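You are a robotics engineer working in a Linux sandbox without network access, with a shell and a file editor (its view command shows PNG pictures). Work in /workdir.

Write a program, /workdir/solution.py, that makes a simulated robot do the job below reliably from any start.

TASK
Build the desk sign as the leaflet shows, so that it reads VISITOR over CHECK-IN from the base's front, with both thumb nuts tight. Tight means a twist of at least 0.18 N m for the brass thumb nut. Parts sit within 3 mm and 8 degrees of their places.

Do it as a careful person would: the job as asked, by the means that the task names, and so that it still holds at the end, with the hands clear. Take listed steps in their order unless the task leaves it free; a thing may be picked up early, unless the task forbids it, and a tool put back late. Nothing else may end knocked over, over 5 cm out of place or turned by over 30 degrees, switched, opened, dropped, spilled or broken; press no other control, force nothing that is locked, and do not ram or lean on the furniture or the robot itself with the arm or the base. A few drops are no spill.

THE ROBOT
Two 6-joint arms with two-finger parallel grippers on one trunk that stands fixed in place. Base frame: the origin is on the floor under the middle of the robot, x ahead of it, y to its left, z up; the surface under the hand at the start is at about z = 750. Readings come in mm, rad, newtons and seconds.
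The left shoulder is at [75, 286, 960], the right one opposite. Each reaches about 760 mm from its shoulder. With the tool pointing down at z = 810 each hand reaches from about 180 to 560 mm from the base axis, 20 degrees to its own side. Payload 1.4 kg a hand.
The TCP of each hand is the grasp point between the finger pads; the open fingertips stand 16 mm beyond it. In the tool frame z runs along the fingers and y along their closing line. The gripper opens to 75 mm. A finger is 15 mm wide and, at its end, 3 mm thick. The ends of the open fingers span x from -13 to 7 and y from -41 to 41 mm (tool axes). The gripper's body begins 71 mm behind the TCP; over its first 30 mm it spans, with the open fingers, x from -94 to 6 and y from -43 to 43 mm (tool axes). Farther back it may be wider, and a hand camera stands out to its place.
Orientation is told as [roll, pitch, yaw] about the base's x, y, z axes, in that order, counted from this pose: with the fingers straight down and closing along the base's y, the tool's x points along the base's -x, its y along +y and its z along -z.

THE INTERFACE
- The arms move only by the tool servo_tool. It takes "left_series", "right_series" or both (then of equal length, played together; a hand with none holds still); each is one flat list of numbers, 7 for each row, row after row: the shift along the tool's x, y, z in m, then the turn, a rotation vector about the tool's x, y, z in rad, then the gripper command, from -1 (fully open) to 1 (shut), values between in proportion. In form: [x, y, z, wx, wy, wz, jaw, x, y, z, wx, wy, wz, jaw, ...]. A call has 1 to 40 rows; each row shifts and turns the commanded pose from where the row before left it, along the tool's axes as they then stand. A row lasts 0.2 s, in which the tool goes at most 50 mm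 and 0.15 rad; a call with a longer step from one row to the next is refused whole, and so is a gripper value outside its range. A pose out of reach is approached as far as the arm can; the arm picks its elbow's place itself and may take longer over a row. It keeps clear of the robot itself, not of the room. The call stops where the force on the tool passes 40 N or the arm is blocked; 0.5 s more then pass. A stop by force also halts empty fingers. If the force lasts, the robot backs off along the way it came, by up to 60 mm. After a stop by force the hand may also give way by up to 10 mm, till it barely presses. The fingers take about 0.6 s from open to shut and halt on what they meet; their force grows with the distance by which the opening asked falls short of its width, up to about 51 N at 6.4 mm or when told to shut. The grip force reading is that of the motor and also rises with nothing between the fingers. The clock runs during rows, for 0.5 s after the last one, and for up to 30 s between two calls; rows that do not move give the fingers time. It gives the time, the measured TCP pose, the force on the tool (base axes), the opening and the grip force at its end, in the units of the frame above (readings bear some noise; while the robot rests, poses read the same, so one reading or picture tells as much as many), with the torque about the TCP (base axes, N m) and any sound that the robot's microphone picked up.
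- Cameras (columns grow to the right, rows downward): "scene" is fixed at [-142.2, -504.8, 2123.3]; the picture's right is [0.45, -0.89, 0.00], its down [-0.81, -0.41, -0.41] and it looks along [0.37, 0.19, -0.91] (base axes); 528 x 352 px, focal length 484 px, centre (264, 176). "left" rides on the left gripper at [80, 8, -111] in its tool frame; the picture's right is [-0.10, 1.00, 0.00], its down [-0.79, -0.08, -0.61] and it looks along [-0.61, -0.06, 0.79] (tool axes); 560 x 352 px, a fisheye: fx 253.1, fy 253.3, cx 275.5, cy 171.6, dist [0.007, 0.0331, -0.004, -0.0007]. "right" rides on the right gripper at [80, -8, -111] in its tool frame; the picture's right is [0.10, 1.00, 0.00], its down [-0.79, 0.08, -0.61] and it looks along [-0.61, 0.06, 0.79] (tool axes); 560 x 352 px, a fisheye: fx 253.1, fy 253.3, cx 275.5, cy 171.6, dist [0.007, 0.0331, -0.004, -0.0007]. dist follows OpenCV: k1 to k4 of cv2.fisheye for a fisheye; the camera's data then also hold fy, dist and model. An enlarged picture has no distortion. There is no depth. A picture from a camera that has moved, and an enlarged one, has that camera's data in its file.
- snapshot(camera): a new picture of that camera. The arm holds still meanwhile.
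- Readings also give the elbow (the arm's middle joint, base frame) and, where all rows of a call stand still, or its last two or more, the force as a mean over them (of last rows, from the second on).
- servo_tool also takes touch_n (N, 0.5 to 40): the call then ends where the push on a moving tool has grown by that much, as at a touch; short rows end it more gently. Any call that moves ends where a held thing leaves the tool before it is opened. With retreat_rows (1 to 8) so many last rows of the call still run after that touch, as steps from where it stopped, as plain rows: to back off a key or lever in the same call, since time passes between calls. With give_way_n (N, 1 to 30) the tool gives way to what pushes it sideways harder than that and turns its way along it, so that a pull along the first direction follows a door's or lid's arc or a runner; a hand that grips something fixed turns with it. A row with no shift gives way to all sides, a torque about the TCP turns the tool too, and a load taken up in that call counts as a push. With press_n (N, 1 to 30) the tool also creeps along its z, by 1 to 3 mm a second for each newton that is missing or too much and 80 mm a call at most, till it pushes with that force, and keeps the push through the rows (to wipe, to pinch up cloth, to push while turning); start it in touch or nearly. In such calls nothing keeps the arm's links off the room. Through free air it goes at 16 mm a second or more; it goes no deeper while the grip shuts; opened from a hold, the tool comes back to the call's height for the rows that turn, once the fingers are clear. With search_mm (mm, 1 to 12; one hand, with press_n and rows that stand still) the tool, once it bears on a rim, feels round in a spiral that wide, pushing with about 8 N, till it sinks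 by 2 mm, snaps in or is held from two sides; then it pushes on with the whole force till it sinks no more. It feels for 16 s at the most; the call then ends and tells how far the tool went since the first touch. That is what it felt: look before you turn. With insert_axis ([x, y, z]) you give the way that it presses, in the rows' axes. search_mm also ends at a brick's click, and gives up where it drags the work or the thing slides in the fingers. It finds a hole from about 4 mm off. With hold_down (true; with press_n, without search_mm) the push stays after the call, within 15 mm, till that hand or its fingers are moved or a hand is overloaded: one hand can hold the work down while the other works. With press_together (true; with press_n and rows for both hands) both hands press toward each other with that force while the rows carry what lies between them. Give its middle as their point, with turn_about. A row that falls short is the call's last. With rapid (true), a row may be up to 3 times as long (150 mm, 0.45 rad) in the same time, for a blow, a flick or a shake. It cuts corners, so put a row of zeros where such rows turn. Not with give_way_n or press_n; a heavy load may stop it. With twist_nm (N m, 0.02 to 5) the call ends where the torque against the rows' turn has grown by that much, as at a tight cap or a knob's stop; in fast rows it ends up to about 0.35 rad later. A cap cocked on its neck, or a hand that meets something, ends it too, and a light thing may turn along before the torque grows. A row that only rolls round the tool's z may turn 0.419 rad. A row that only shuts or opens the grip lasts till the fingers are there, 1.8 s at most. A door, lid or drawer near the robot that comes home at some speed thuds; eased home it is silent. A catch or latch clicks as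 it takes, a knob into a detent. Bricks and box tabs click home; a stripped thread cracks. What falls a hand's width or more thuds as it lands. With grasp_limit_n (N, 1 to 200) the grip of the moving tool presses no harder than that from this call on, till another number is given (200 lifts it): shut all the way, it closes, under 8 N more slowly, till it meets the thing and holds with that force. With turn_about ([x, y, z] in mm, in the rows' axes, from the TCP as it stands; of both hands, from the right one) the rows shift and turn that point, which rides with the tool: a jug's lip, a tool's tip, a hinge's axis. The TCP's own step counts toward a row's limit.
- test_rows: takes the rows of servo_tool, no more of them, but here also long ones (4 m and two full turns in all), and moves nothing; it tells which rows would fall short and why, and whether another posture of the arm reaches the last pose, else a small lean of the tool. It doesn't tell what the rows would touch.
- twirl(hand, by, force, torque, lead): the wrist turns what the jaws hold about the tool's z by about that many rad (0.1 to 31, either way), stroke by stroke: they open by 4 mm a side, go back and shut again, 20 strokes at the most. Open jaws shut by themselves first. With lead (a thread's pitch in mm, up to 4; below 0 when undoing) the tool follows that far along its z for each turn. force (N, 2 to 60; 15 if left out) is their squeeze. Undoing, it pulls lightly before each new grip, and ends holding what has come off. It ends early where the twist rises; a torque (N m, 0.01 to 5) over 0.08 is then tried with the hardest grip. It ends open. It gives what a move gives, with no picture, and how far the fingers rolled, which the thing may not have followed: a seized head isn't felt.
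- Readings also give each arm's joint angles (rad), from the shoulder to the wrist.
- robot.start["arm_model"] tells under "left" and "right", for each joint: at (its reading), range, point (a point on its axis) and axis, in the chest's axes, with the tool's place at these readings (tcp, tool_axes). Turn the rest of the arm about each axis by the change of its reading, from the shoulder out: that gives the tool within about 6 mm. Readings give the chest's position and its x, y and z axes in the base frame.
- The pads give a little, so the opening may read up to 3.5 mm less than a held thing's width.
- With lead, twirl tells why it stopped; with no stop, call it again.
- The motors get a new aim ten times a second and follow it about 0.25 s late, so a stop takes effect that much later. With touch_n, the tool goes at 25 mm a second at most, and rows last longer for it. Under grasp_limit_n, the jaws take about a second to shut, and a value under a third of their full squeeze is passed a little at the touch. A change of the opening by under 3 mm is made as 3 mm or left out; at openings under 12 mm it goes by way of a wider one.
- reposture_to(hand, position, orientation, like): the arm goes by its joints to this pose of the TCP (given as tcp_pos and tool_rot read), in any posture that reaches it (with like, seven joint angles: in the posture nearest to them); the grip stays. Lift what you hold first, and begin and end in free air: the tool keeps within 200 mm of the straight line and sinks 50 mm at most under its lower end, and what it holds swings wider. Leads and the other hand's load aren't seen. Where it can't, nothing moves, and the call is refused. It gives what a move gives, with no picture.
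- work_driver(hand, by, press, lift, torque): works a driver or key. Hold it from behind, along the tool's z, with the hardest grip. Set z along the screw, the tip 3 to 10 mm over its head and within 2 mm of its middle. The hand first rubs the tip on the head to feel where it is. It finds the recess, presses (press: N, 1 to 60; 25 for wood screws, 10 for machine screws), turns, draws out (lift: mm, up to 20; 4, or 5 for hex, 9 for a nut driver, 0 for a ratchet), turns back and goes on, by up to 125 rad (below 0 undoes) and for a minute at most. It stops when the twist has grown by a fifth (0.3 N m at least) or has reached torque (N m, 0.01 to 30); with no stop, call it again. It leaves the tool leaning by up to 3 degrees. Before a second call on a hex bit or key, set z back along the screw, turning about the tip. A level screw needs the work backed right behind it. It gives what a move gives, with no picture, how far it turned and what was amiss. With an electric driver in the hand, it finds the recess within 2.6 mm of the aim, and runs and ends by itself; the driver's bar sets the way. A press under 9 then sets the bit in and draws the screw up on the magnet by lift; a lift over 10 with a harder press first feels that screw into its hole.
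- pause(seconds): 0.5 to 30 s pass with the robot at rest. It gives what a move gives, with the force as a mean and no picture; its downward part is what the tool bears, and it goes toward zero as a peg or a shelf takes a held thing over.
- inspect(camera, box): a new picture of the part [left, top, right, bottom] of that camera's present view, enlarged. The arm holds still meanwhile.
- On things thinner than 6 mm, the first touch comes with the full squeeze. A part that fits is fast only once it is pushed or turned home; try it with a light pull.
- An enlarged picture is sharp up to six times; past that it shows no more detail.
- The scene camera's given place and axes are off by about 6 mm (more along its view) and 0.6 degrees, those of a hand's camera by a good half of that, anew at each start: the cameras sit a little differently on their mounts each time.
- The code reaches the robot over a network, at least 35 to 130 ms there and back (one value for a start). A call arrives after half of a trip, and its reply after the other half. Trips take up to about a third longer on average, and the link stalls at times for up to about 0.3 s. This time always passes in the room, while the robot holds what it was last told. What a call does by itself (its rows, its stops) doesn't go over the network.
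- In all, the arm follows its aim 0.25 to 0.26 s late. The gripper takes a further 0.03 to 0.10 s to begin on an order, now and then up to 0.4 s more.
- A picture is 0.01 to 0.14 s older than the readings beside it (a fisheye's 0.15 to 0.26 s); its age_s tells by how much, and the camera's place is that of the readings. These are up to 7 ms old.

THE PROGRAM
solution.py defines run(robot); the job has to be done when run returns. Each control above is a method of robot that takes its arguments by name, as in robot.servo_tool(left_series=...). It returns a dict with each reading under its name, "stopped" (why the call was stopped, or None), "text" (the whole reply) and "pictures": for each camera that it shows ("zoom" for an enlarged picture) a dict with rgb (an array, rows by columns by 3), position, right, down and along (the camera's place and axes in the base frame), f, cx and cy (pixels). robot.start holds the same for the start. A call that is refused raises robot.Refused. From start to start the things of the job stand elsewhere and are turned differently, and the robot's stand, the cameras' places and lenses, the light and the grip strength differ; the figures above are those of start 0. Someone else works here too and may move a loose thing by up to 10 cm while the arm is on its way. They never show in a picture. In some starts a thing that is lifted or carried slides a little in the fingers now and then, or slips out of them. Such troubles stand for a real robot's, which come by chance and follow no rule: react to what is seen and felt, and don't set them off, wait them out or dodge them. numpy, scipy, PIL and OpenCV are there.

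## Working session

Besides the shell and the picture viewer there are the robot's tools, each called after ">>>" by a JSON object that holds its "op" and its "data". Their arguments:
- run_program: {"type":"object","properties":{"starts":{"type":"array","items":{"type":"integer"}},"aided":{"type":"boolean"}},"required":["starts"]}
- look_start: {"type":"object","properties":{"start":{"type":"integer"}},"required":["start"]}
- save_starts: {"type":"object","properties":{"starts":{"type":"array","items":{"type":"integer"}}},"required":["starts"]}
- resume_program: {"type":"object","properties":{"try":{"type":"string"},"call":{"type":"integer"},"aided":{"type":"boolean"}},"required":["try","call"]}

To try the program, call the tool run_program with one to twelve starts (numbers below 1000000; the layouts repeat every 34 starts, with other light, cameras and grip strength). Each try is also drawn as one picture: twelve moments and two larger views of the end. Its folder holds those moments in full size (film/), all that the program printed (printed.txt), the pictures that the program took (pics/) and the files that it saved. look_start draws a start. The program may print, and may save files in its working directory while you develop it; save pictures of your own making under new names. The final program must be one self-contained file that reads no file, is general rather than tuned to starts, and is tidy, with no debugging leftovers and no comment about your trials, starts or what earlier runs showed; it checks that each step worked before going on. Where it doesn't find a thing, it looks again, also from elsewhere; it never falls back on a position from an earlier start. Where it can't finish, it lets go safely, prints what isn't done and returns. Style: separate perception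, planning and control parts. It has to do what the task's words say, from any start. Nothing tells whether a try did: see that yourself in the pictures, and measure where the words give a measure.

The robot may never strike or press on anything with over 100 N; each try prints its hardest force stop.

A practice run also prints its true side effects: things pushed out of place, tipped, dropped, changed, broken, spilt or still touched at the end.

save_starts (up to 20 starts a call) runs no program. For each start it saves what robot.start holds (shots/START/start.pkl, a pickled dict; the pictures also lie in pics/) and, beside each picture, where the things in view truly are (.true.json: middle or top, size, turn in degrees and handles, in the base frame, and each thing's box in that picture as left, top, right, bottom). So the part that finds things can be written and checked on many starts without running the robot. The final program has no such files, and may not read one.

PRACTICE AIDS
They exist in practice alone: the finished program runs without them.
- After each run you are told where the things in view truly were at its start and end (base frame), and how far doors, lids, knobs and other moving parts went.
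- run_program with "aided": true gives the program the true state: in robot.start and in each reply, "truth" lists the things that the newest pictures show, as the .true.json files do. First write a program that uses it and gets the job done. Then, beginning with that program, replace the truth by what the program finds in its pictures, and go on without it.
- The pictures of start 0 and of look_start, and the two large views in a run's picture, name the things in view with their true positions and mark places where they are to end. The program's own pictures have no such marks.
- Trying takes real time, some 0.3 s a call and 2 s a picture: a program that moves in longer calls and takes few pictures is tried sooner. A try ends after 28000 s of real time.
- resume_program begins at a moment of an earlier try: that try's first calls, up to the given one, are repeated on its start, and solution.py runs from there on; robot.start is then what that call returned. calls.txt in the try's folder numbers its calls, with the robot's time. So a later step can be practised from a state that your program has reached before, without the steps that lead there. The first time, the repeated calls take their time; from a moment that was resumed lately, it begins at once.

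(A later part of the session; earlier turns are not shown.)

```bash
cd /workdir && cat src/50_find.py
```

```text
# ======================================================================================
# Perception: finding the things
# ======================================================================================

WORK_LOW, WORK_HIGH = np.array([100.0, -860.0]), np.array([800.0, 600.0])
LOW_SPOTS, HIGH_SPOTS = (19, 8, 32), (75, 95)  # heights of things on the desk, and on the sign
STOREY = POST_STEPS[1][1] - POST_STEPS[0][1]


def level_grid(height, step, low=WORK_LOW, high=WORK_HIGH):
    x, y = np.meshgrid(np.arange(low[0], high[0], step), np.arange(low[1], high[1], step),
                       indexing="ij")
    return np.stack([x, y, np.full_like(x, height)], -1)


def poll(pictures, name, points, far=480.0, things=()):
    """In how many pictures each point is seen, and in what share of them it has that colour."""
    views, hits = np.zeros(points.shape[:-1]), np.zeros(points.shape[:-1])
    for picture in pictures:
        near = ((points - picture.eye)**2).sum(-1) < far**2
        if near.any():
            seen, hit = picture.shows(name, points[near])
            clear = ~picture.hidden(points[near], things)
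            views[near] += seen & clear
            hits[near] += hit & clear
    return views, hits / np.maximum(views, 1)


def shades(pictures, points, far):
    """The log brightness of the points in each picture, masked where they aren't seen."""
    layers = []
    for picture in pictures:
        seen = picture.shows("open", points)[0] & (((points - picture.eye)**2).sum(-1) < far**2)
        grey = np.log(sample(picture.rgb.mean(2), picture.project(points)) + 6)
        layers.append(np.ma.array(grey, mask=~seen))
    return np.ma.stack(layers)


def match_pattern(evidence, grid, pattern, yaws, apart, count):
    """The best poses on the desk of a pattern in a map, with their scores."""
    step = grid[1, 0, 0] - grid[0, 0, 0]
    offsets = level_grid(0, step, (-190, -190), (190.5, 190.5))
    best, turn = np.full(evidence.shape, -np.inf), np.zeros(evidence.shape)
    for yaw in yaws:
        kernel = sum(weight * region / region.sum() for weight, region
                     in pattern(*np.moveaxis(offsets @ rot_z(yaw), 2, 0)[:2]))
        score = cv2.filter2D(evidence.astype(np.float32), -1, kernel.astype(np.float32),
                             borderType=cv2.BORDER_CONSTANT)
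        turn[score > best] = yaw
        best = np.maximum(best, score)
    matches = []
    for _ in range(count):
        cell = np.unravel_index(best.argmax(), best.shape)
        pose = frame(rot_z(turn[cell]), (*grid[cell][:2], DESK))
        matches.append((best[cell], pose))
        best[np.all(np.abs(transform(inverse(pose), grid)[..., :2]) < apart, axis=-1)] = -np.inf
    return matches


def wood_strips(pictures, half_width, height, yaws):
    """Poses on the desk of the long wooden strips, the most distinct first."""
    def pattern(x, y):
        across, along = np.abs(x) - half_width, np.abs(y) - HALF_LENGTH
        return ((1.0, (across < 0) & (along < 0)), (-0.8, (np.abs(across - 11) < 9) & (along < 0)),
                (-0.2, (across < 0) & (np.abs(along - 11) < 9)))

    grid = level_grid(DESK + height, 2.0)
    near_views, near_share = poll(pictures, "wood", grid)
    views, share = poll(pictures, "wood", grid, 750.0)
    evidence = (2 * np.where(near_views > 0, near_share, share) - 1) * (views > 0)
    return [pose for score, pose in match_pattern(evidence, grid, pattern, yaws, (24, 300), 10)
            if score > 0.6]


def find_base(pictures):
    """The strip that bears the posts."""
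    def post_score(pose):
        scores = []
        for post in Base.posts:
            around = level_grid(0, 3.0, (-9, -9), (10, 10)) + (*post, 0)
            points = transform(pose, around[:, :, None] + np.arange(30, 110, 10)[:, None] * UP)
            scores.append(poll(pictures, "brass", points)[1].mean(-1).max())
        return max(scores) + min(scores)

    strips = wood_strips(pictures, 20, BASE_TOP - 6, np.arange(-45, 46, 1.5) * DEG)
    scores = [post_score(pose) for pose in strips]
    return Base(strips[np.argmax(scores)]) if scores and max(scores) > 0.5 else None


def rail_strips(pictures, base):
    """Likely poses of rails that lie about."""
    return [raised(pose, CRADLE_TOP) for pose in wood_strips(pictures, 14, 20, np.arange(-90, 90, 1.5) * DEG)
            if abs(transform(inverse(base.pose), pose[:3, 3])[0]) > 25]


def find_rails(pictures, base):
    """The rails that lie level: for each kind the one that fits best."""
    found = {}
    for pose in rail_strips(pictures, base):
        rails = [Rail(pose, slotted) for slotted in (False, True)]
        fits = [refine(rail, pictures, [base], (8, 5, 3, 2), LEVEL, 650) for rail in rails]
        slotted = int(fits[1] > 0.6 and fits[1] > fits[0] - 0.15)
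        if fits[slotted] > max(0.5, found.get(slotted, (0,))[0]):
            found[slotted] = fits[slotted], rails[slotted]
    return [rail for _, rail in found.values()]


def best_fit(thing, starts, pictures, others, least):
    """A list that holds the thing as it fits best from one of these starts, each a pose, a spread
    and a handicap; an empty one if it fits no better than `least`."""
    def fit_from(start):
        thing.pose, spread, handicap = start
        refine(thing, pictures, others, (8, 5, 3), spread, 650)
        return refine(thing, pictures, others, (3, 2), spread, 650, UNSURE) - handicap, thing.pose

    fit, thing.pose = max(map(fit_from, starts), key=lambda result: result[0], default=(0.0, None))
    return [thing] if fit > least else []


def find_stray_rail(rail, pictures, base, others):
    """A list that holds the rail if it lies anywhere but at another's place, level or leaning."""
    poses = [pose for pose in rail_strips(pictures, base)
             if all(other.distance(pose[:3, 3]) > 5 for other in others if isinstance(other, Rail))]
    starts = [(pose, *freedom) for pose in poses for freedom in ((LEVEL, 0.0), (LEANING, 0.06))]
    return best_fit(rail, starts, pictures, others, 0.45)


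def find_on_posts(thing, pictures, base, others):
    """A list that holds the rail or the nut if it hangs on the posts, and else nothing."""
    def agreement_at(pose):
        thing.pose = base.pose @ pose
        return agreement(sight_all(pictures, [thing], 4, others))

    def spanning(heights):
        return [frame(rot_x((far - near) / (2 * POST_Y)), (near + far) / 2 * UP)
                for near in heights for far in heights if abs(far - near) < 60]

    if isinstance(thing, Nut):
        poses = [shift(*post, height) for post in Base.posts for height in NUT_SEAT + np.arange(0, 15, 3.5)]
        poses = [pose for pose in poses if all(other.distance(transform(base.pose @ pose, (8, 0, 0))) > 0
                                               for other in others if isinstance(other, Nut))]
        steps = []
    else:
        poses = spanning(np.arange(thing.seat, POST_TIP, 7.0))
        steps = spanning([top for _, top in POST_STEPS if top >= thing.seat])
    spread = np.r_[2 * DEG, 2 * DEG, 0.5 * DEG, 1.5, 1.0, 4.0]
    starts = [(base.pose @ pose, spread, 0.0) for pose in sorted(poses, key=agreement_at)[-1:] + steps]
    return best_fit(thing, starts, pictures, others, 0.55)


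def find_trays(pictures):
    def pattern(x, y):
        inside = np.maximum(np.abs(x) - 100, np.abs(y) - 85)
        slot = np.min([np.maximum(np.abs(x - a) - 6.5, np.abs(y - b) - 15.5) for a, b in Tray.slots], 0)
        return ((-1.0, slot < 0), (1.0, (slot > 1) & (slot < 8)),
                (1.0, np.abs(inside + 4) < 3), (-1.0, np.abs(inside - 4) < 3))

    grid = level_grid(DESK + TRAY_TOP, 2.0)
    layers = shades(pictures, grid, 430.0)
    detail = np.ma.stack([layer - cv2.blur(layer.data, (15, 15)) for layer in layers])
    evidence = np.clip(detail.mean(0).filled(0), -0.12, 0.12)
    matches = match_pattern(evidence, grid, pattern, np.arange(-30, 31, 1.5) * DEG, (170, 150), 2)
    return [Tray(pose) for score, pose in matches if score > 0.1]


def find_leaflet(pictures, base):
    """The leaning plane behind the base that shows the leaflet's dark plan of the sign."""
    def board(x, y, yaw):
        return base.pose @ frame(rot_z(yaw), (x, y, 0))

    step, low = 4.0, np.array([130.0, -330.0, 0.0])
    volume = np.stack([level_grid(z, step, low[:2], (450, 260)) for z in np.arange(0, 84, step)], 2)
    layers = shades(pictures, transform(base.pose, volume), 620.0)
    shade = (layers - np.ma.median(layers.reshape(len(layers), -1), axis=1)[:, None, None, None])
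    shade = shade.mean(0).filled(0)
    y, z = (a.ravel() for a in np.meshgrid(np.arange(-215, -4, 5.0), np.arange(18, 90, 3.0)))
    border = (np.abs(np.c_[y, z] - Leaflet.plan_middle[1:]) - Leaflet.plan_half[1:]).max(1)
    dark, light = np.abs(border + 4) < 3, np.abs(border - 5) < 4
    probes = transform(Leaflet.face, np.c_[0 * y, y, z][dark | light])
    weights = (light / light.sum() - dark / dark.sum())[dark | light]
    places = level_grid(0, 3.0, (150, -90), (350, 110)).reshape(-1, 3)
    results = []
    for yaw in np.arange(-20, 21, 2) * DEG:
        cells = (places[:, None] + probes @ rot_z(yaw).T - low) / step
        scores = ndimage.map_coordinates(shade, np.moveaxis(cells, 2, 0), order=1) @ weights
        results.append((scores.max(), *places[scores.argmax(), :2], yaw))
    score, *where = max(results)
    if score < 0.25:
        return None
    leaflet = Leaflet(board(*where))
    refine(leaflet, pictures, [base], (8, 5, 3, 2), ON_LEVEL, 650)
    return leaflet


def settled(pose, within=5 * DEG):
    """The pose set level if it is nearly so, and whether it was."""
    axis = np.abs(pose[2, :3]).argmax()
    upright = pose[:3, axis] * np.sign(pose[2, axis])
    if upright[2] < np.cos(within):
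        return pose, False
    turn = unit(np.cross(upright, UP)) * np.arccos(min(upright[2], 1))
    return nudged(pose, np.r_[turn, 0, 0, 0]), True


def coloured_spots(pictures, colour, known, heights):
    """Spots that have the colour in nearly all the pictures that show them."""
    spots = []
    for height in heights:
        grid = level_grid(DESK + height, 3.0)
        views, share = poll(pictures, colour, grid, 520.0)
        marked = (views >= 2) & (share > 0.65)
        for thing in known:
            marked[marked] = thing.distance(grid[marked]) > 5
        labels = ndimage.label(marked)[0]
        weight = ndimage.uniform_filter(marked * 1.0, 5) * marked
        while weight.max() > 0.35:
            cell = np.unravel_index(weight.argmax(), weight.shape)
            around = (np.linalg.norm(grid - grid[cell], axis=-1) < 30) & (labels == labels[cell])
            spot = grid[around].mean(0)
            weight[around] = 0
            if all(np.linalg.norm((spot - other)[:2]) > 22 for other in spots):
                spots.append(spot)
    return spots


class Hull:
    """The volume around a spot that has a colour in all pictures."""

    STEP = 2.5

    def __init__(self, pictures, colour, spot):
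        self.floor = DESK + STOREY * (spot[2] - DESK > STOREY)
        self.low = np.r_[spot[:2] - 50, self.floor - 10]
        heights = np.arange(self.low[2], spot[2] + 55, self.STEP)
        volume = np.stack([level_grid(z, self.STEP, self.low, self.low + 101) for z in heights], 2)
        self.share = np.clip((poll(pictures, colour, volume, 520.0)[1] - 0.4) / 0.5, 0, 1)

    def fill(self, inside, shell, axes, origins):
        """For many poses, how well a shape's inner points are in and its outer points are out."""
        points = np.einsum("nij,pj->inp", axes, np.r_[inside, shell]) + origins.T[:, :, None]
        values = ndimage.map_coordinates(self.share, (points - self.low[:, None, None]) / self.STEP,
                                         order=1)
        sunk = np.maximum(self.floor + 1 - points[2, :, :len(inside)].min(1), 0)
        return values[:, :len(inside)].mean(1) - 0.7 * values[:, len(inside):].mean(1) - 0.05 * sunk

    def best_pose(self, inside, shell, axes, origins, spread):
        """Improve the best of these poses by random steps; gives its score and the pose."""
        random = np.random.default_rng(0)
        for scale in (1, 0.8, 0.6, 0.4, 0.25):
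            parents = np.repeat(np.argsort(-self.fill(inside, shell, axes, origins))[:5], 30)
            steps = random.normal(0, scale, (len(parents), 6)) * spread
            steps[::30] = 0
            axes = Rotation.from_rotvec(steps[:, :3]).as_matrix() @ axes[parents]
            origins = origins[parents] + steps[:, 3:]
        scores = self.fill(inside, shell, axes, origins)
        return scores.max(), frame(axes[scores.argmax()], origins[scores.argmax()])


def tile_guesses(hull, spot, plain):
    """Likely poses of a tile: standing, on its side, flat, and leaning."""
    lattice = np.array(list(itertools.product((-1, 0, 1), (-1, -0.4, 0.4, 1), (-1, -0.5, 0, 0.5, 1))))
    inside = lattice * (TILE / 2 - 2)
    shell = np.concatenate([np.where(np.arange(3) == k, lattice * (TILE / 2 + 3.5), inside)[
        np.abs(lattice[:, k]) == 1] for k in range(3)])
    random, count, level, leaning = np.random.default_rng(0), 500, [], []
    rests = [(np.eye(3), 26), (np.eye(3), 37), (np.eye(3), 46), (rot_x(np.pi / 2), 17), (rot_x(np.pi / 2), 27),
             (rot_y(np.pi / 2), 6), (rot_y(np.pi / 2), 17), (rot_y(np.pi / 2), 27)]
    for rest, height in rests[:1 if plain else None]:
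        axes = Rotation.from_euler("z", random.uniform(0, np.pi, count)).as_matrix() @ rest
        origins = np.c_[spot[:2] + random.uniform(-13, 13, (count, 2)), np.full(count, hull.floor + height)]
        level.append((*hull.best_pose(inside, shell, axes, origins, np.r_[0, 0, 0.15, 2.5, 2.5, 0]), LEVEL))
        if not plain and height < 30:
            leaning.append((*hull.best_pose(inside, shell, axes, origins, np.r_[[0.2] * 3, [3.0] * 3]), FREE))
    return level[:1] + sorted(level[1:], key=lambda g: -g[0]) + sorted(leaning, key=lambda g: -g[0])


def nut_guesses(hull, spot, plain):
    """Likely poses of a nut: upright, and with its axis in other directions."""
    inside = np.r_[circle(10.5, 6, 10), circle(10.5, -1, 10), circle(5, 3, 5), circle(7, -6, 8)]
    shell = np.r_[circle(16, 6, 12), circle(16, -1, 12), circle(7, 11, 6), circle(13, -7, 8),
                  circle(6, -11, 5)]
    random, count, guesses = np.random.default_rng(0), 200, []
    turns = [rot_z(yaw * DEG) @ rot_y(tilt * DEG)
             for tilt in (25, 50, 90, 130, 160) for yaw in range(0, 360, 45)] + [rot_y(np.pi)]
    for turn in [np.eye(3)] if plain else [np.eye(3), *turns]:
        origins = np.c_[spot[:2] + random.uniform(-9, 9, (count, 2)), hull.floor + random.uniform(8, 32, count)]
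        pose = hull.best_pose(inside, shell, np.tile(turn, (count, 1, 1)), origins, np.r_[0, 0, 0, 2, 2, 2])
        guesses.append((*pose, FREE if guesses else LEVEL))
    return guesses[:1] + sorted(guesses[1:], key=lambda g: -g[0])[:24]


def fit_at(kind, pictures, spot, others, plain=False, wobble=None):
    """The tile or nut at a spot, with how well it agrees; the plainest pose that fits wins."""
    guess = tile_guesses if kind is Tile else nut_guesses
    guesses = guess(Hull(pictures, kind.colour, spot), spot, plain)
    top, best = max(guess[0] for guess in guesses), (0.0, None)
    for number, (score, pose, spread) in enumerate(guesses):
        if score < max(0.25, top - 0.25 if number else 0):
            continue
        thing = kind(pose)
        fit = refine(thing, pictures, others, (4, 2.5, 2), spread, wobble=wobble)
        if fit > best[0] + (0.06 if spread is FREE and best[1] and settled(best[1].pose)[1] else 0):
            best = fit, thing
        if best[0] > 0.78:
            break
    return best


def find_loose(kind, pictures, others, plain=False, least=0.3, wobble=None, heights=LOW_SPOTS):
    """The tiles, or the nuts, that the pictures show besides those among the other things."""
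    found = []
    known = [t for t in others if isinstance(t, (kind, Leaflet)) or (kind is Nut and isinstance(t, Base))]
    pictures = [picture.blind_to([t for t in others if isinstance(t, kind)]) for picture in pictures]
    for spot in coloured_spots(pictures, kind.colour, known, heights):
        if any(thing.distance(spot) < 3 for thing in found):
            continue
        fit, thing = fit_at(kind, pictures, spot, [*others, *found], plain, wobble)
        if fit > least and all(t.distance(thing.place) > 3 for t in [*found, *known]):
            found.append(thing)
    return found


def grounded(thing):
    """A thing's pose, moved onto the desk if it seems to lie in it or just over it."""
    lift = thing.corners[:, 2].min() - DESK
    return raised(thing.pose, -lift) if lift < 2 else thing.pose


def resting(thing):
    """What is expected of a thing's pose: level if it nearly is so, on the desk if near it."""
    pose, level = settled(thing.pose, 4 * DEG)
    if not level:
        return thing.pose, FREE
    lift = pose[2, 3] - DESK - (np.abs(pose[2, :3]) @ TILE / 2 if isinstance(thing, Tile) else 0)
    if isinstance(thing, Base) or (isinstance(thing, Tile) and abs(lift) < 2):
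        return raised(pose, -lift), ON_LEVEL
    return pose, LEVEL


def sight_all(pictures, things, reach, others=()):
    return [p.sight(thing, reach, [*things, *others]) for p in pictures for thing in things
            if np.linalg.norm(p.eye - thing.place) < 480 + min(thing.radius, 170)]


def calibrate_arm(arm, pictures):
    """Fit one arm's errors to its own pictures; gives its fingers' sighting and its base."""
    def standing(tile):
        return raised(settled(tile.pose)[0], SPOT_HEIGHT - 2 - tile.place[2]), UPRIGHT

    fingers = sight_fingers(arm, pictures)
    align_roughly(arm, pictures)
    tiles = find_loose(Tile, pictures, [], plain=True, least=0.4)
    for reach in (5, 4, 3):
        sightings = sight_all(pictures, tiles, reach)
        adjust([fingers, *sightings], {t: standing(t) for t in tiles}, [arm], tolerance=reach)
        tiles = [t for t in tiles if agreement([s for s in sightings if s.thing is t]) > 0.4]
    base = find_base(pictures)
    if base is not None:
        refine(base, pictures, tiles, (10, 6, 4), np.r_[[2 * DEG] * 3, [10.0] * 3], 700)
        level = frame(rot_z(heading(base.pose[:3, 0])), (*base.place[:2], DESK))
        for reach in (4, 3):
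            loose = {base: (level, ON_LEVEL), **{t: standing(t) for t in tiles}}
            sightings = sight_all(pictures, [base, *tiles], reach)
            adjust([fingers, *sightings], loose, [arm], tolerance=reach)
        if agreement([s for s in sightings if s.thing is base]) < 0.3:
            base = None
    return fingers, base
```

```bash
cd /workdir && cat src/75_grasps.py; cat q57.py; cat q56.py
```

```text
# ======================================================================================
# Planning: grasps, and changes of grasp by way of the desk
# ======================================================================================

class Grasp:
    """The tool's pose in a thing's frame, the width between the pads, and how poor a hold it is.

    With a skew the fingers meet the thing turned by that much, and align it as they shut."""

    def __init__(self, tool, width, cost, skew=None, narrowing=0.0):
        self.tool, self.width, self.cost = tool, width, cost
        self.entry = tool if skew is None else frame(rotation(skew)) @ tool
        self.gap = round(min(width + 18 - narrowing + (0 if skew is None else 24 * np.linalg.norm(skew)), MAX_GAP))


Hold = namedtuple("Hold", "arm grasp")
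Stage = namedtuple("Stage", "release rest cost")
Tried = namedtuple("Tried", "takings leavings")
STEEPEST, STAGE_COST, REPEAT_COST, TYPICAL_SQUEEZE, PAD_LENGTH = -0.4, 12.0, 5.0, 1.2, 18.0
GRIPPER_HULL = gripper_points(30)[ConvexHull(gripper_points(30)).vertices]


def grasp_frame(closing, approach, tip):
    """The tool's pose with the fingertips' middle at `tip`."""
    return frame(np.c_[np.cross(closing, approach), closing, approach], tip - 16 * approach)


def tile_grasps():
    """Grasps across each pair of faces, from all around, deep and shallow."""
    grasps = []
    for axis, flip, angle in itertools.product(range(3), (1, -1), np.arange(0, 360, 10) * DEG):
        closing = flip * np.eye(3)[axis]
        approach = np.roll([0, np.cos(angle), np.sin(angle)], axis)
        steep = abs(approach[2])
        asides = (0,) if axis == 2 or steep >= 0.9 else (0, -13, 13) if steep >= 0.7 else (0, -13, 13, -19, 19)
        forward = [7 * np.cross(closing, np.round(approach))] if axis == 0 and steep > 0.9 else []
        for aim in [*np.outer(asides, UP), *forward]:
            slope = np.maximum(np.abs(approach), 1e-9)
            before, beyond = (((TILE / 2 + way * aim * np.sign(approach)) / slope).min() for way in (1, -1))
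            for bite, cost in ((24, 0.0), (17, 0.5), (9.5, 2.0), (6.5, 3.5)):
                if bite < before + beyond + 1 and (bite > 7 or before < 10):
                    tool = grasp_frame(closing, approach, aim + (bite - before) * approach)
                    grasps.append(Grasp(tool, TILE[axis], cost + 0.5 * axis + aim @ aim / 18**2))
    return grasps


def nut_grasps():
    """Grasps across the head, from above, from below and from the side; and across the faces."""
    def across(angle, beyond, cost):
        approach = np.array([np.sin(angle * DEG), 0, np.cos(angle * DEG)])
        return Grasp(grasp_frame(np.array([0, 1, 0]), approach, 2.5 * UP + beyond * approach), 2 * NUT_HEAD[0], cost)

    grasps = [across(angle, -1.0, 6.0) for angle in (-30, 30)]
    for beyond, cost in ((6.5, 0.0), (3.5, 1.0), (1.0, 2.5)):
        grasps += [across(angle, beyond, cost) for angle in range(0, 360, 10)]
        for flip in (1, -1):
            tool = grasp_frame(flip * UP, np.array([1, 0, 0]), np.array([beyond - 3, 0, 0]))
            grasps.append(Grasp(tool, NUT_HEAD[2] - NUT_COLLAR[1], cost + 3))
    return grasps


def rail_grasps():
    """Grasps across a rail, with the camera toward its right end: near that end, for putting it
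    over the posts, and elsewhere or shallow, for getting it out of a corner."""
    def grasp(along, tilt, height, cost):
        axes = rot_x(tilt * DEG) @ rot_z(np.pi / 2) @ FINGERS_DOWN
        return Grasp(frame(axes, (0, -along, height)) @ shift(0, 0, -16), 28.0, abs(tilt) / 20 + cost)

    deep, shallow = ((-6, 0.0), (-2, 1.0), (2.5, 3.0)), ((5, 5.0), (7, 8.0))
    return [*(grasp(along, tilt, height, cost + abs(along - 115) / 12) for along in (70, 85, 100, 115, 124)
              for tilt in (-10, 0, 10, 20, 30) for height, cost in deep),
            *(grasp(along, tilt, height, cost + 4 + (along / 90)**2) for along in (-158, -115, -50, 0, 50, 130, 158)
              for tilt in (-20, 0, 20) for height, cost in deep[1:] + shallow)]


GRASPS = {Tile: tile_grasps(), Nut: nut_grasps(), Rail: rail_grasps()}

# What may be changed in a grasp: skews about the vertical and about a level axis and a roll about the
# closing line, in degrees; shifts along the tool's x and z, and how much less the fingers open.
Liberties = namedtuple("Liberties", "swing lean roll x z narrowing", defaults=[0] * 6)
SMALL_LIBERTIES = {
    Tile: [*map(Liberties, (-28, -14, 14, 28)), Liberties(lean=-8), Liberties(lean=8), Liberties(narrowing=8)],
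    Nut: [*map(Liberties, (-10, 10)), Liberties(narrowing=8),
          *(Liberties(x=x, z=z) for x, z in ((-4.5, 0), (4.5, 0), (0, -2.5), (-3.5, -2.5), (3.5, -2.5)))],
    Rail: [*(Liberties(lean=lean) for lean in (-10, -5, 5, 10)), Liberties(narrowing=8)]}
LIBERTY_RANGES = {Tile: (Liberties(-32, -14, -5, -2), Liberties(32, 14, 5, 2, 3, 10)),
                  Nut: (Liberties(-10, -8, -5, -5, -2.5), Liberties(10, 8, 5, 5, 0, 11)),
                  Rail: (Liberties(-5, -12, -10, -5), Liberties(5, 12, 10, 5, 2, 10))}

# How a part may be let go on the desk, how it then rests, and what that costs.
RESTS = {
    Tile: [(np.eye(3), np.eye(3), 0.0), (rot_x(np.pi), rot_x(np.pi), 9.0),
           *((turn(way * np.pi / 2),) * 2 + (6.0,) for turn in (rot_x, rot_y) for way in (-1, 1))],
    Nut: [(np.eye(3), np.eye(3), 0.0), (rot_y(np.pi), rot_y(np.pi), 6.0),
          *((rot_y(way * release * DEG), rot_y(way * rest * DEG), cost) for way in (-1, 1)
            for release, rest, cost in ((15, 0, 2.5), (55, 47, 5.0), (90, 90, 8.0), (104, 90, 10.0)))],
    Rail: [(np.eye(3), np.eye(3), 0.0)]}


def makeshift(grasp, thing, liberties):
    """A variant of a grasp, for a thing as it lies. The pads square a tile only if they pinch its
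    faces; else it stays as it is, held by two edges, and the pads have to reach past its middle."""
    swing, lean, roll, x, z, narrowing = liberties
    up, closing = thing.pose[2, :3], grasp.tool[:3, 1]
    skew = (swing * up + lean * np.cross(up, closing)) * DEG
    tool = grasp.tool @ frame(rot_y(roll * DEG), (x, 0, 16 + z)) @ shift(0, 0, -16)
    cost = grasp.cost + np.linalg.norm(skew) / (5 * DEG) + np.hypot(x / 2.2, 1.7 * min(z, 0)) + narrowing / 3
    if not isinstance(thing, Tile) or grasp.width == TILE[0]:
        return Grasp(tool, grasp.width, cost, skew, narrowing)
    tool = frame(rotation(skew)) @ tool
    middles = transform(inverse(tool), np.outer(np.linspace(-0.4, 0.4, 15) * (np.abs(up) @ TILE), up))
    holds = np.any((np.abs(middles[:, 0]) < 5) & (middles[:, 2] < 11))
    width = np.abs(tool[:3, 1]) @ np.where(np.abs(closing) > 0.9, TILE, np.minimum(TILE, PAD_LENGTH))
    return Grasp(tool, width, cost + 2 if holds else np.inf, None, narrowing)


def rough_costs(arms, tools, poses):
    """About how awkward each arm's tool, given in a thing's frame, is at each of the thing's
    poses; this minds only the arm and the desk."""
    tools, costs = np.reshape(tools, (-1, 4, 4)), np.full((len(arms), len(poses)), np.inf)
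    steep = tools[:, :3, 2] @ poses[:, 2, :3].T < STEEPEST
    for arm in dict.fromkeys(arms):
        pairs = np.argwhere(steep & np.array([other is arm for other in arms])[:, None])
        for rows, columns in (part.T for part in np.array_split(pairs, len(pairs) // 20000 + 1)):
            placed = poses[columns] @ tools[rows]
            height = (placed[:, 2, :3] @ GRIPPER_HULL.T).min(1) + placed[:, 2, 3] - DESK
            room = arm.room(arm.rough_joints(placed))
            cost = (3 * (1 + placed[:, 2, 2]) + 0.1 / np.maximum(room, 0.02)
                    + np.maximum(6 / np.maximum(height, TIGHT), TYPICAL_SQUEEZE))
            costs[rows, columns] = np.where((room > 0.02) & (height > TIGHT), cost, np.inf)
    return costs


def leeway(arm, tool, move, distances):
    """The first of these distances by which the arm can move the tool from a pose; else 0."""
    return next((d for d in distances if arm.joints_for(move(tool, d), margin=0.04) is not None), 0.0)


def grasp_cost(arm, tool, grasp, obstacles, needed=TIGHT):
    """How awkward it is to take or leave a thing with the tool at a pose; inf if impossible."""
    joints = arm.joints_for(tool, margin=0.02 + 0.015 * needed)
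    if tool[2, 2] > STEEPEST or joints is None:
        return np.inf
    opened, closed = gripper_points(grasp.gap), gripper_points(round(grasp.width))
    reading = arm.forward(joints) @ inverse(tool)
    clear = obstacles.room(tool, reading @ tool, opened, 12.0)
    if clear <= needed or not obstacles.allow_links(arm, joints):
        return np.inf
    back, lift = leeway(arm, tool, backed, APPROACHES), leeway(arm, tool, raised, LIFTS)
    if not (back and lift):
        return np.inf
    for way, points in [*((backed(tool, share * back), opened) for share in (0.2, 0.45, 0.7, 1)),
                        *((raised(tool, share * lift), closed) for share in (0, 0.5, 1))]:
        clear = obstacles.room(way, reading @ way, points, clear)
        if clear <= needed:
            return np.inf
    blind = Stand.solids[0].hides(transform(backed(tool, back), arm.mount[:3, 3]), transform(tool, [(0, 0, 25)]))
    bend = arm.bend(arm.rough_joints(np.array([tool, backed(tool, back), raised(tool, lift)]))).min()
    return (3 * (1 + tool[2, 2]) + 6 / clear + 0.1 / arm.room(joints) + 3 * blind[0] + 0.25 / bend**2
            + (APPROACHES[0] - back + LIFTS[0] - lift) / 15)


def is_shut_in(thing, scene, arms):
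    """Whether no plain grasp would get at a loose thing with room to spare once the sign stands."""
    obstacles = Obstacles([*scene.fixtures, scene.base, Sign(scene.base.pose)])
    holds, poses = list(itertools.product(arms, GRASPS[type(thing)])), thing.pose @ np.array(thing.aliases)
    rough = rough_costs([arm for arm, _ in holds], [grasp.tool for _, grasp in holds], poses)
    tries = ((*holds[row], poses[column]) for row, column in np.argwhere(np.isfinite(rough)))
    return all(grasp_cost(arm, pose @ grasp.tool, grasp, obstacles, 2 * TIGHT) == np.inf for arm, grasp, pose in tries)


def free_spots(scene, thing, shunned):
    """Places on the bare desk with room around them, spread out, as (cost, place)."""
    spots = level_grid(DESK, 12.0).reshape(-1, 3)
    spots = spots[(spots[:, :2] @ scene.extent[:, :2].T + scene.extent[:, 2]).max(1) < -25]
    for other in shunned:
        spots = spots[other.distance(spots) > 130]
    low, high = (np.min([other.distance(spots + height * UP) for other in scene.things(thing)
                         if other.corners[:, 2].max() > DESK + height], 0) for height in (2, 95))
    costs = np.where(low > 32, 60 / np.clip(low, 32, 90) + 80 / np.clip(high, 20, 160), np.inf)
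    chosen = []
    while np.isfinite(costs.min()):
        chosen.append((costs.min(), spots[costs.argmin()]))
        costs[np.linalg.norm(spots - chosen[-1][1], axis=1) < 60] = np.inf
    return chosen


def faces_a_camera(pose):
    """Whether a hand's camera can get in front of the letter of a tile with this pose."""
    x, y, _ = transform(pose, (-130, 0, 0))
    return pose[2, 0] < 0.5 and x > 150 and np.hypot(x - 60, abs(y) - 300) < 470


def stages(thing, spots, cradles, obstacles):
    """The ways in which a thing can be left at these spots; a rail also on its cradle."""
    corners = transform(inverse(thing.pose), thing.corners)

    def on_desk(axes, spot):
        return frame(axes, spot - (corners @ axes[2]).min() * UP)

    found = [Stage(on_desk(rot_z(yaw) @ release, spot), on_desk(rot_z(yaw) @ rest, spot),
                   STAGE_COST + cost + own + np.linalg.norm(spot - thing.place) / 400)
             for cost, spot in spots for release, rest, own in RESTS[type(thing)]
             for yaw in np.arange(0, 360, 30) * DEG]
    if isinstance(thing, Rail):
        lanes = [cradle.pose @ shift(x, 0, CRADLE_TOP) @ alias
                 for cradle in cradles for x in cradle.lanes for alias in thing.aliases]
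        found += [Stage(pose, pose, STAGE_COST) for pose in lanes]
        points = load_points(thing, shift(0, 0, 8))
        found = [s for s in found if obstacles.clearance(transform(s.rest, points), 8.0) > 7.5]
    if isinstance(thing, Tile) and thing.letter is None:
        found = [s._replace(cost=s.cost + 15 * (not faces_a_camera(s.rest))) for s in found]
    return found


class Transfer:
    """Plans how a thing gets into a grasp that suits a goal, by way of the desk if need be.

    `goal(arm, grasp)` tells how awkward a grasp is for what is to be done with the thing; without
    a goal any stage will do that is not near the shunned things. What was tried before is avoided.
    All choices are first rated roughly; the most promising are then rated exactly."""

    def __init__(self, scene, thing, arms, tried, goal=None, shunned=()):
        self.thing, self.obstacles, self.tried = thing, Obstacles(scene.things(thing)), tried
        self.aliases = np.array(thing.aliases[:1 if scene.on_posts(thing) else None])
        self.holds = [Hold(arm, grasp) for arm in arms for grasp in GRASPS[type(thing)]]
        self.goals = np.array([goal(*hold) if goal else np.inf for hold in self.holds])
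        if np.isfinite(self.goals).any():
            self.goals -= self.goals.min()
        self.stages = stages(thing, free_spots(scene, thing, shunned), scene.cradles, self.obstacles)
        self.releases, self.rests = (np.reshape([stage[k] for stage in self.stages], (-1, 4, 4)) for k in (0, 1))
        self.own = np.array([stage.cost for stage in self.stages])

    def _exact(self, hold, tool, earlier):
        """The exact cost of having the tool at a pose, where it may have been on earlier tries."""
        repeats = sum(np.all(np.linalg.norm(difference(tool, other).reshape(2, 3), axis=1) < (25 * DEG, 20))
                      for other in earlier)
        return grasp_cost(hold.arm, tool, hold.grasp, self.obstacles) + REPEAT_COST * repeats

    @staticmethod
    def _leavings(holds, releases):
        """The rough costs of leaving the thing from these holds at these poses."""
        return rough_costs([hold.arm for hold in holds], [hold.grasp.tool for hold in holds], releases)

    def _takings(self, holds, poses):
        """The rough costs of taking the thing, by hold, pose and alias."""
        costs = rough_costs([hold.arm for hold in holds], [hold.grasp.entry for hold in holds],
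                            (poses[:, None] @ self.aliases).reshape(-1, 4, 4))
        own = np.array([hold.grasp.cost for hold in holds])
        return (costs + own[:, None]).reshape(len(holds), len(poses), len(self.aliases))

    def _take(self, hold, pose, rough):
        """The exact cost of taking the thing at a pose, and the alias with which it is lowest."""
        best = np.inf, None
        for k in np.argsort(rough):
            if rough[k] < best[0]:
                tool = pose @ self.aliases[k] @ hold.grasp.entry
                cost = hold.grasp.cost + self._exact(hold, tool, self.tried.takings)
                best = (cost, self.aliases[k]) if cost < best[0] else best
        return best

    def _onward(self, goals, column):
        """The exact cost of a stage and of going on from it."""
        pose, finals, best = self.rests[column], np.flatnonzero(np.isfinite(goals)), np.inf
        takings = self._takings([self.holds[row] for row in finals], pose[None])[:, 0]
        rough = takings.min(1) + goals[finals]
        for k in np.argsort(rough)[:8]:
            if rough[k] < best:
                best = min(best, self._take(self.holds[finals[k]], pose, takings[k])[0] + goals[finals[k]])
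        return self.own[column] + best

    def _rough_onward(self, goals):
        """The rough cost of each stage and of going on from it."""
        finals, onward = np.flatnonzero(np.isfinite(goals)), np.full(len(self.stages), np.inf)
        for rows in np.array_split(finals, len(finals) // 30 + 1):
            takings = self._takings([self.holds[row] for row in rows], self.rests).min(2)
            onward = np.minimum(onward, (takings + goals[rows, None]).min(0, initial=np.inf))
        return self.own + onward

    def _best(self, holds, takings, leavings, onward, goals):
        """The total cost, the hold's number and the stage of the best way through a stage."""
        onward, rated = onward.copy(), set()
        for _ in range(1500 if leavings.size else 0):
            totals = takings[:, None] + leavings + onward
            row, column = np.unravel_index(totals.argmin(), totals.shape)
            if not np.isfinite(totals[row, column]):
                break
            if goals is not None and column not in rated:
                onward[column] = self._onward(goals, column)
                rated.add(column)
            elif (row, column) not in rated:
                tool = self.releases[column] @ holds[row].grasp.tool
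                leavings[row, column] = self._exact(holds[row], tool, self.tried.leavings)
                rated.add((row, column))
            else:
                return totals[row, column], row, self.stages[column]
        return np.inf, None, None

    def _staging(self, holds, takings):
        """The best way through a stage from which the goal is one, two or three grasps away;
        failing that, through any stage."""
        leavings, goals, nearer = self._leavings(holds, self.releases), self.goals, False
        for _ in range(3):
            onward = self._rough_onward(goals)
            best = self._best(holds, takings, leavings, onward, goals)
            if np.isfinite(best[0]):
                return best
            onward, nearer = np.where(nearer, np.inf, onward), nearer | np.isfinite(onward)
            ranks = np.unique((np.linspace(0, 1, 250)**3 * np.isfinite(onward).sum()).astype(int))
            useful = np.argsort(onward)[ranks[:-1]]
            goals = (self._leavings(self.holds, self.releases[useful]) + onward[useful]).min(1, initial=np.inf)
        cost, row, stage = self._best(holds, takings, leavings, self.own, None)
        return cost + 3 * STAGE_COST, row, stage

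    def _first(self, holds, goals):
        pose = self.thing.pose
        rough = self._takings(holds, pose[None])[:, 0]
        takes = {row: self._take(holds[row], pose, rough[row]) for row in np.flatnonzero(np.isfinite(goals))}
        cost, row = min(((takes[row][0] + goals[row], row) for row in takes), default=(np.inf, None))
        stage = None
        if cost > STAGE_COST + 6:
            takes = [self._take(hold, pose, costs) for hold, costs in zip(holds, rough)]
            rows = [row for row, take in enumerate(takes) if np.isfinite(take[0])]
            staged = self._staging([holds[row] for row in rows], np.array([takes[row][0] for row in rows]))
            if staged[0] < cost:
                cost, row, stage = staged[0], rows[staged[1]], staged[2]
        return (*holds[row], takes[row][1], stage) if np.isfinite(cost) else None

    def first_hold(self, direct=True):
        """The arm, the grasp and the alias with which to take the thing, and its stage, which is
        None if the grasp suits the goal; None if the thing can't be taken."""
        goals = self.goals if direct else np.full(len(self.holds), np.inf)
        return next(filter(None, itertools.starmap(self._first, self._offers(goals))), None)

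    def _offers(self, goals):
        """Ever poorer sets of holds, each with how well they suit the goal: the plain ones, those
        with small liberties, and those with liberties at random, which lead to a stage."""
        thing, dice = self.thing, np.random.default_rng(len(self.tried.takings))
        small = SMALL_LIBERTIES[type(thing)]
        yield self.holds, goals
        yield ([Hold(arm, makeshift(grasp, thing, liberties)) for arm, grasp in self.holds for liberties in small],
               np.repeat(goals, len(small)))
        for _ in range(4):
            holds = [Hold(arm, makeshift(grasp, thing, liberties)) for arm, grasp in self.holds
                     for liberties in dice.uniform(*LIBERTY_RANGES[type(thing)], (8, 6))]
            yield holds, np.full(len(holds), np.inf)

    def stage_for(self, arm, grasp):
        """Where to leave the thing that is held with this grasp."""
        stage = self._staging([Hold(arm, grasp)], np.zeros(1))[2]
        if stage is None:
            raise Trouble(f"there is no place for {self.thing.name}")
        return stage


# ======================================================================================
# Planning: the parts' places
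# ======================================================================================

TILT_ACROSS, TILT_ALONG = 11 * DEG, 4.5 * DEG
NUT_HOVER, STARTING_HEIGHTS, TURNING_HEIGHTS = 18.0, (-3, 11), (-6, 0)


class Slot:
    """A tile's place. The tile goes in leaning to the left and to one side (`side` is 1 away
    from the reader, -1 toward), so that one corner leads. That corner's place is told from
    the slot's own corner: inward across the slot, inward along it, and up from the rim."""

    def __init__(self, host, index, side=1):
        self.host, self.index, self.side = host, index, side
        self.ways = np.array([-side, -1, 1])
        self.lead = np.array([side, 1, -1]) * TILE / 2
        self.rim = np.array([0, slot_y(index, len(host.row)), host.height])
        self.corner = self.rim - self.ways * (*SLOT_SIZE, 0) / 2

    @property
    def seat(self):
        return self.host.pose @ shift(*self.rim + (TILE[2] / 2 - SLOT_DEPTH) * UP)

    def leaning(self, place, lean=1.0, swing=0.0):
        """The tile's pose with its leading corner at a place, and that share of the full lean."""
        axes = rot_z(swing) @ rot_y(lean * self.side * TILT_ACROSS) @ rot_x(-lean * TILT_ALONG)
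        return self.host.pose @ frame(axes, self.corner + self.ways * place) @ shift(*-self.lead)

    def place_of(self, pose):
        """The place of the leading corner of a tile with this pose."""
        return (transform(inverse(self.host.pose) @ pose, self.lead) - self.corner) * self.ways

    def direction(self, vector):
        return self.host.pose[:3, :3] @ (self.ways * vector)

    def cost(self, arm, grasp, obstacles, needed=TIGHT):
        """How awkward a grasp is for putting a tile in; the camera has to be on the right."""
        x, y, z = grasp.tool[:3, :3].T
        tip = transform(grasp.tool, (0, 0, 16))
        if abs(y[0]) < 0.95 or x[1] > -0.6 or z[1] < -0.2 or not -6 < tip[2] < 19:
            return np.inf
        poses = [self.leaning((3, 3, -3)), self.leaning((0.6, 0.6, -SLOT_DEPTH), 0.0)]
        return sum(grasp_cost(arm, pose @ grasp.tool, grasp, obstacles, needed) for pose in poses)


def rail_cost(arm, grasp, rail, base, obstacles):
    """How awkward a grasp is for putting a rail over the posts."""
    tools = [base.pose @ shift(0, 0, height) @ grasp.tool for height in (rail.seat, POST_TIP + 15)]
    tip = transform(grasp.tool, (0, 0, 16))
    if not (-125 < tip[1] < -65 and tip[2] < 3) or arm.joints_for(tools[1], margin=0.08) is None:
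        return np.inf
    return grasp_cost(arm, tools[0], grasp, obstacles)


def stroke_yaws(arm, tip, tool, heights):
    """The yaws, clockwise, through which an arm can turn a nut at these heights over a post's
    tip; `tool` is the tool's pose in the nut's frame."""
    yaws = heading(tip - arm.foot) + np.arange(112, -113, -8) * DEG
    free = [all(arm.joints_for(frame(rot_z(yaw), tip + height * UP) @ tool, margin=0.08) is not None
                for height in heights) for yaw in yaws]
    runs, count = ndimage.label(free)
    return max((yaws[runs == k + 1] for k in range(count)), key=len, default=yaws[:0])


def starting_yaws(arm, tip, tool):
    """The yaws of a nut's first turn; at the first of them it can also be held over the tip."""
    yaws, high = (stroke_yaws(arm, tip, tool, heights) for heights in (STARTING_HEIGHTS, [NUT_HOVER + 8]))
    return yaws[yaws <= high[0]] if np.isin(high, yaws).any() else yaws[:0]


def turning_tool(arm, tip):
    """The tool's pose, in a seated nut's frame, with which an arm has the longest stroke."""
    tools = [frame(rot_y(-tilt * DEG) @ FINGERS_DOWN, 3.5 * UP) @ shift(0, 0, -12) for tilt in (0, 10, 20, 30)]
    return max(tools, key=lambda tool: len(stroke_yaws(arm, tip, tool, TURNING_HEIGHTS)) - 12 * abs(tool[2, 0]))


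def nut_cost(arm, grasp, tip):
    """How awkward a grasp is for starting a nut on a post."""
    if grasp.tool[2, 2] > -np.cos(35 * DEG) or abs(grasp.tool[2, 1]) > 0.1:
        return np.inf
    count = len(starting_yaws(arm, tip, grasp.tool))
    return 100 / count + 4 * abs(grasp.tool[2, 0]) if count > 10 else np.inf
from jb import *
from sol import *
import sol,time,glob
def fresh(path):
    d=U(open(path,'rb')).load(); pics=d['survey'][:22]; arms=d['arms']
    surveys={arms['right']:[],arms['left']:[]}
    for a in surveys: a.assume(Arm.TYPICAL)
    for p in pics:
        p.wobble=np.zeros(6); p.response=None; p.masks={}; p.update(); surveys[p.arm].append(p)
    return surveys
if __name__=='__main__':
  for path in sys.argv[1:]:
    s=fresh(path); t0=time.time(); sc=Scene(s); pics=sum(s.values(),[])
    def ag(t): return agreement(sight_all(pics,[t],2,sc.things(t)))
    print(path.split('/')[1],[len(sc.all_loose(k)) for k in (Rail,Tile,Nut)],'rails',[round(ag(t),2) for t in sc.all_loose(Rail)],'tiles',sorted((round(ag(t),2),int(t.place[2])) for t in sc.all_loose(Tile))[:3],'nuts',[round(ag(t),2) for t in sc.all_loose(Nut)],round(time.time()-t0),flush=True)
from q46 import *
from collections import Counter
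job=jload(sys.argv[1]); p=np.array(list(map(float,sys.argv[2:4]))); t=min(job.scene.loose,key=lambda t:np.linalg.norm(t.place[:2]-p))
lf=[f for f in job.scene.fixtures if isinstance(f,Leaflet)][0]
print('in leaflet frame',transform(inverse(lf.pose),t.corners).round().min(0),transform(inverse(lf.pose),t.corners).round().max(0))
others=job.scene.things(t); arm=job.arms[0]
res=[]
for name,things in (('all',others),('no leaflet',[o for o in others if o is not lf]),('no rails',[o for o in others if not isinstance(o,(Rail,Cradle))])):
    ob=Obstacles(things); n=0; best=[]
    for g in GRASPS[type(t)]:
        for al in t.aliases:
            tool=t.pose@al@g.entry
            if tool[2,2]>STEEPEST: continue
            c=grasp_cost(arm,tool,g,ob)
            if np.isfinite(c):
                n+=1; pts=transform(tool,gripper_points(g.gap)); d=lf.distance(pts); k=d.argmin()
                best.append((round(d.min(),1),gripper_points(g.gap)[k].round(),g.width,tool[:3,2].round(2),tool[:3,0].round(2),round(c,1)))
    print(name,n)
    if name=='no leaflet':
        for b in sorted(best,key=lambda b:-b[0])[:8]: print('  ',b)
```

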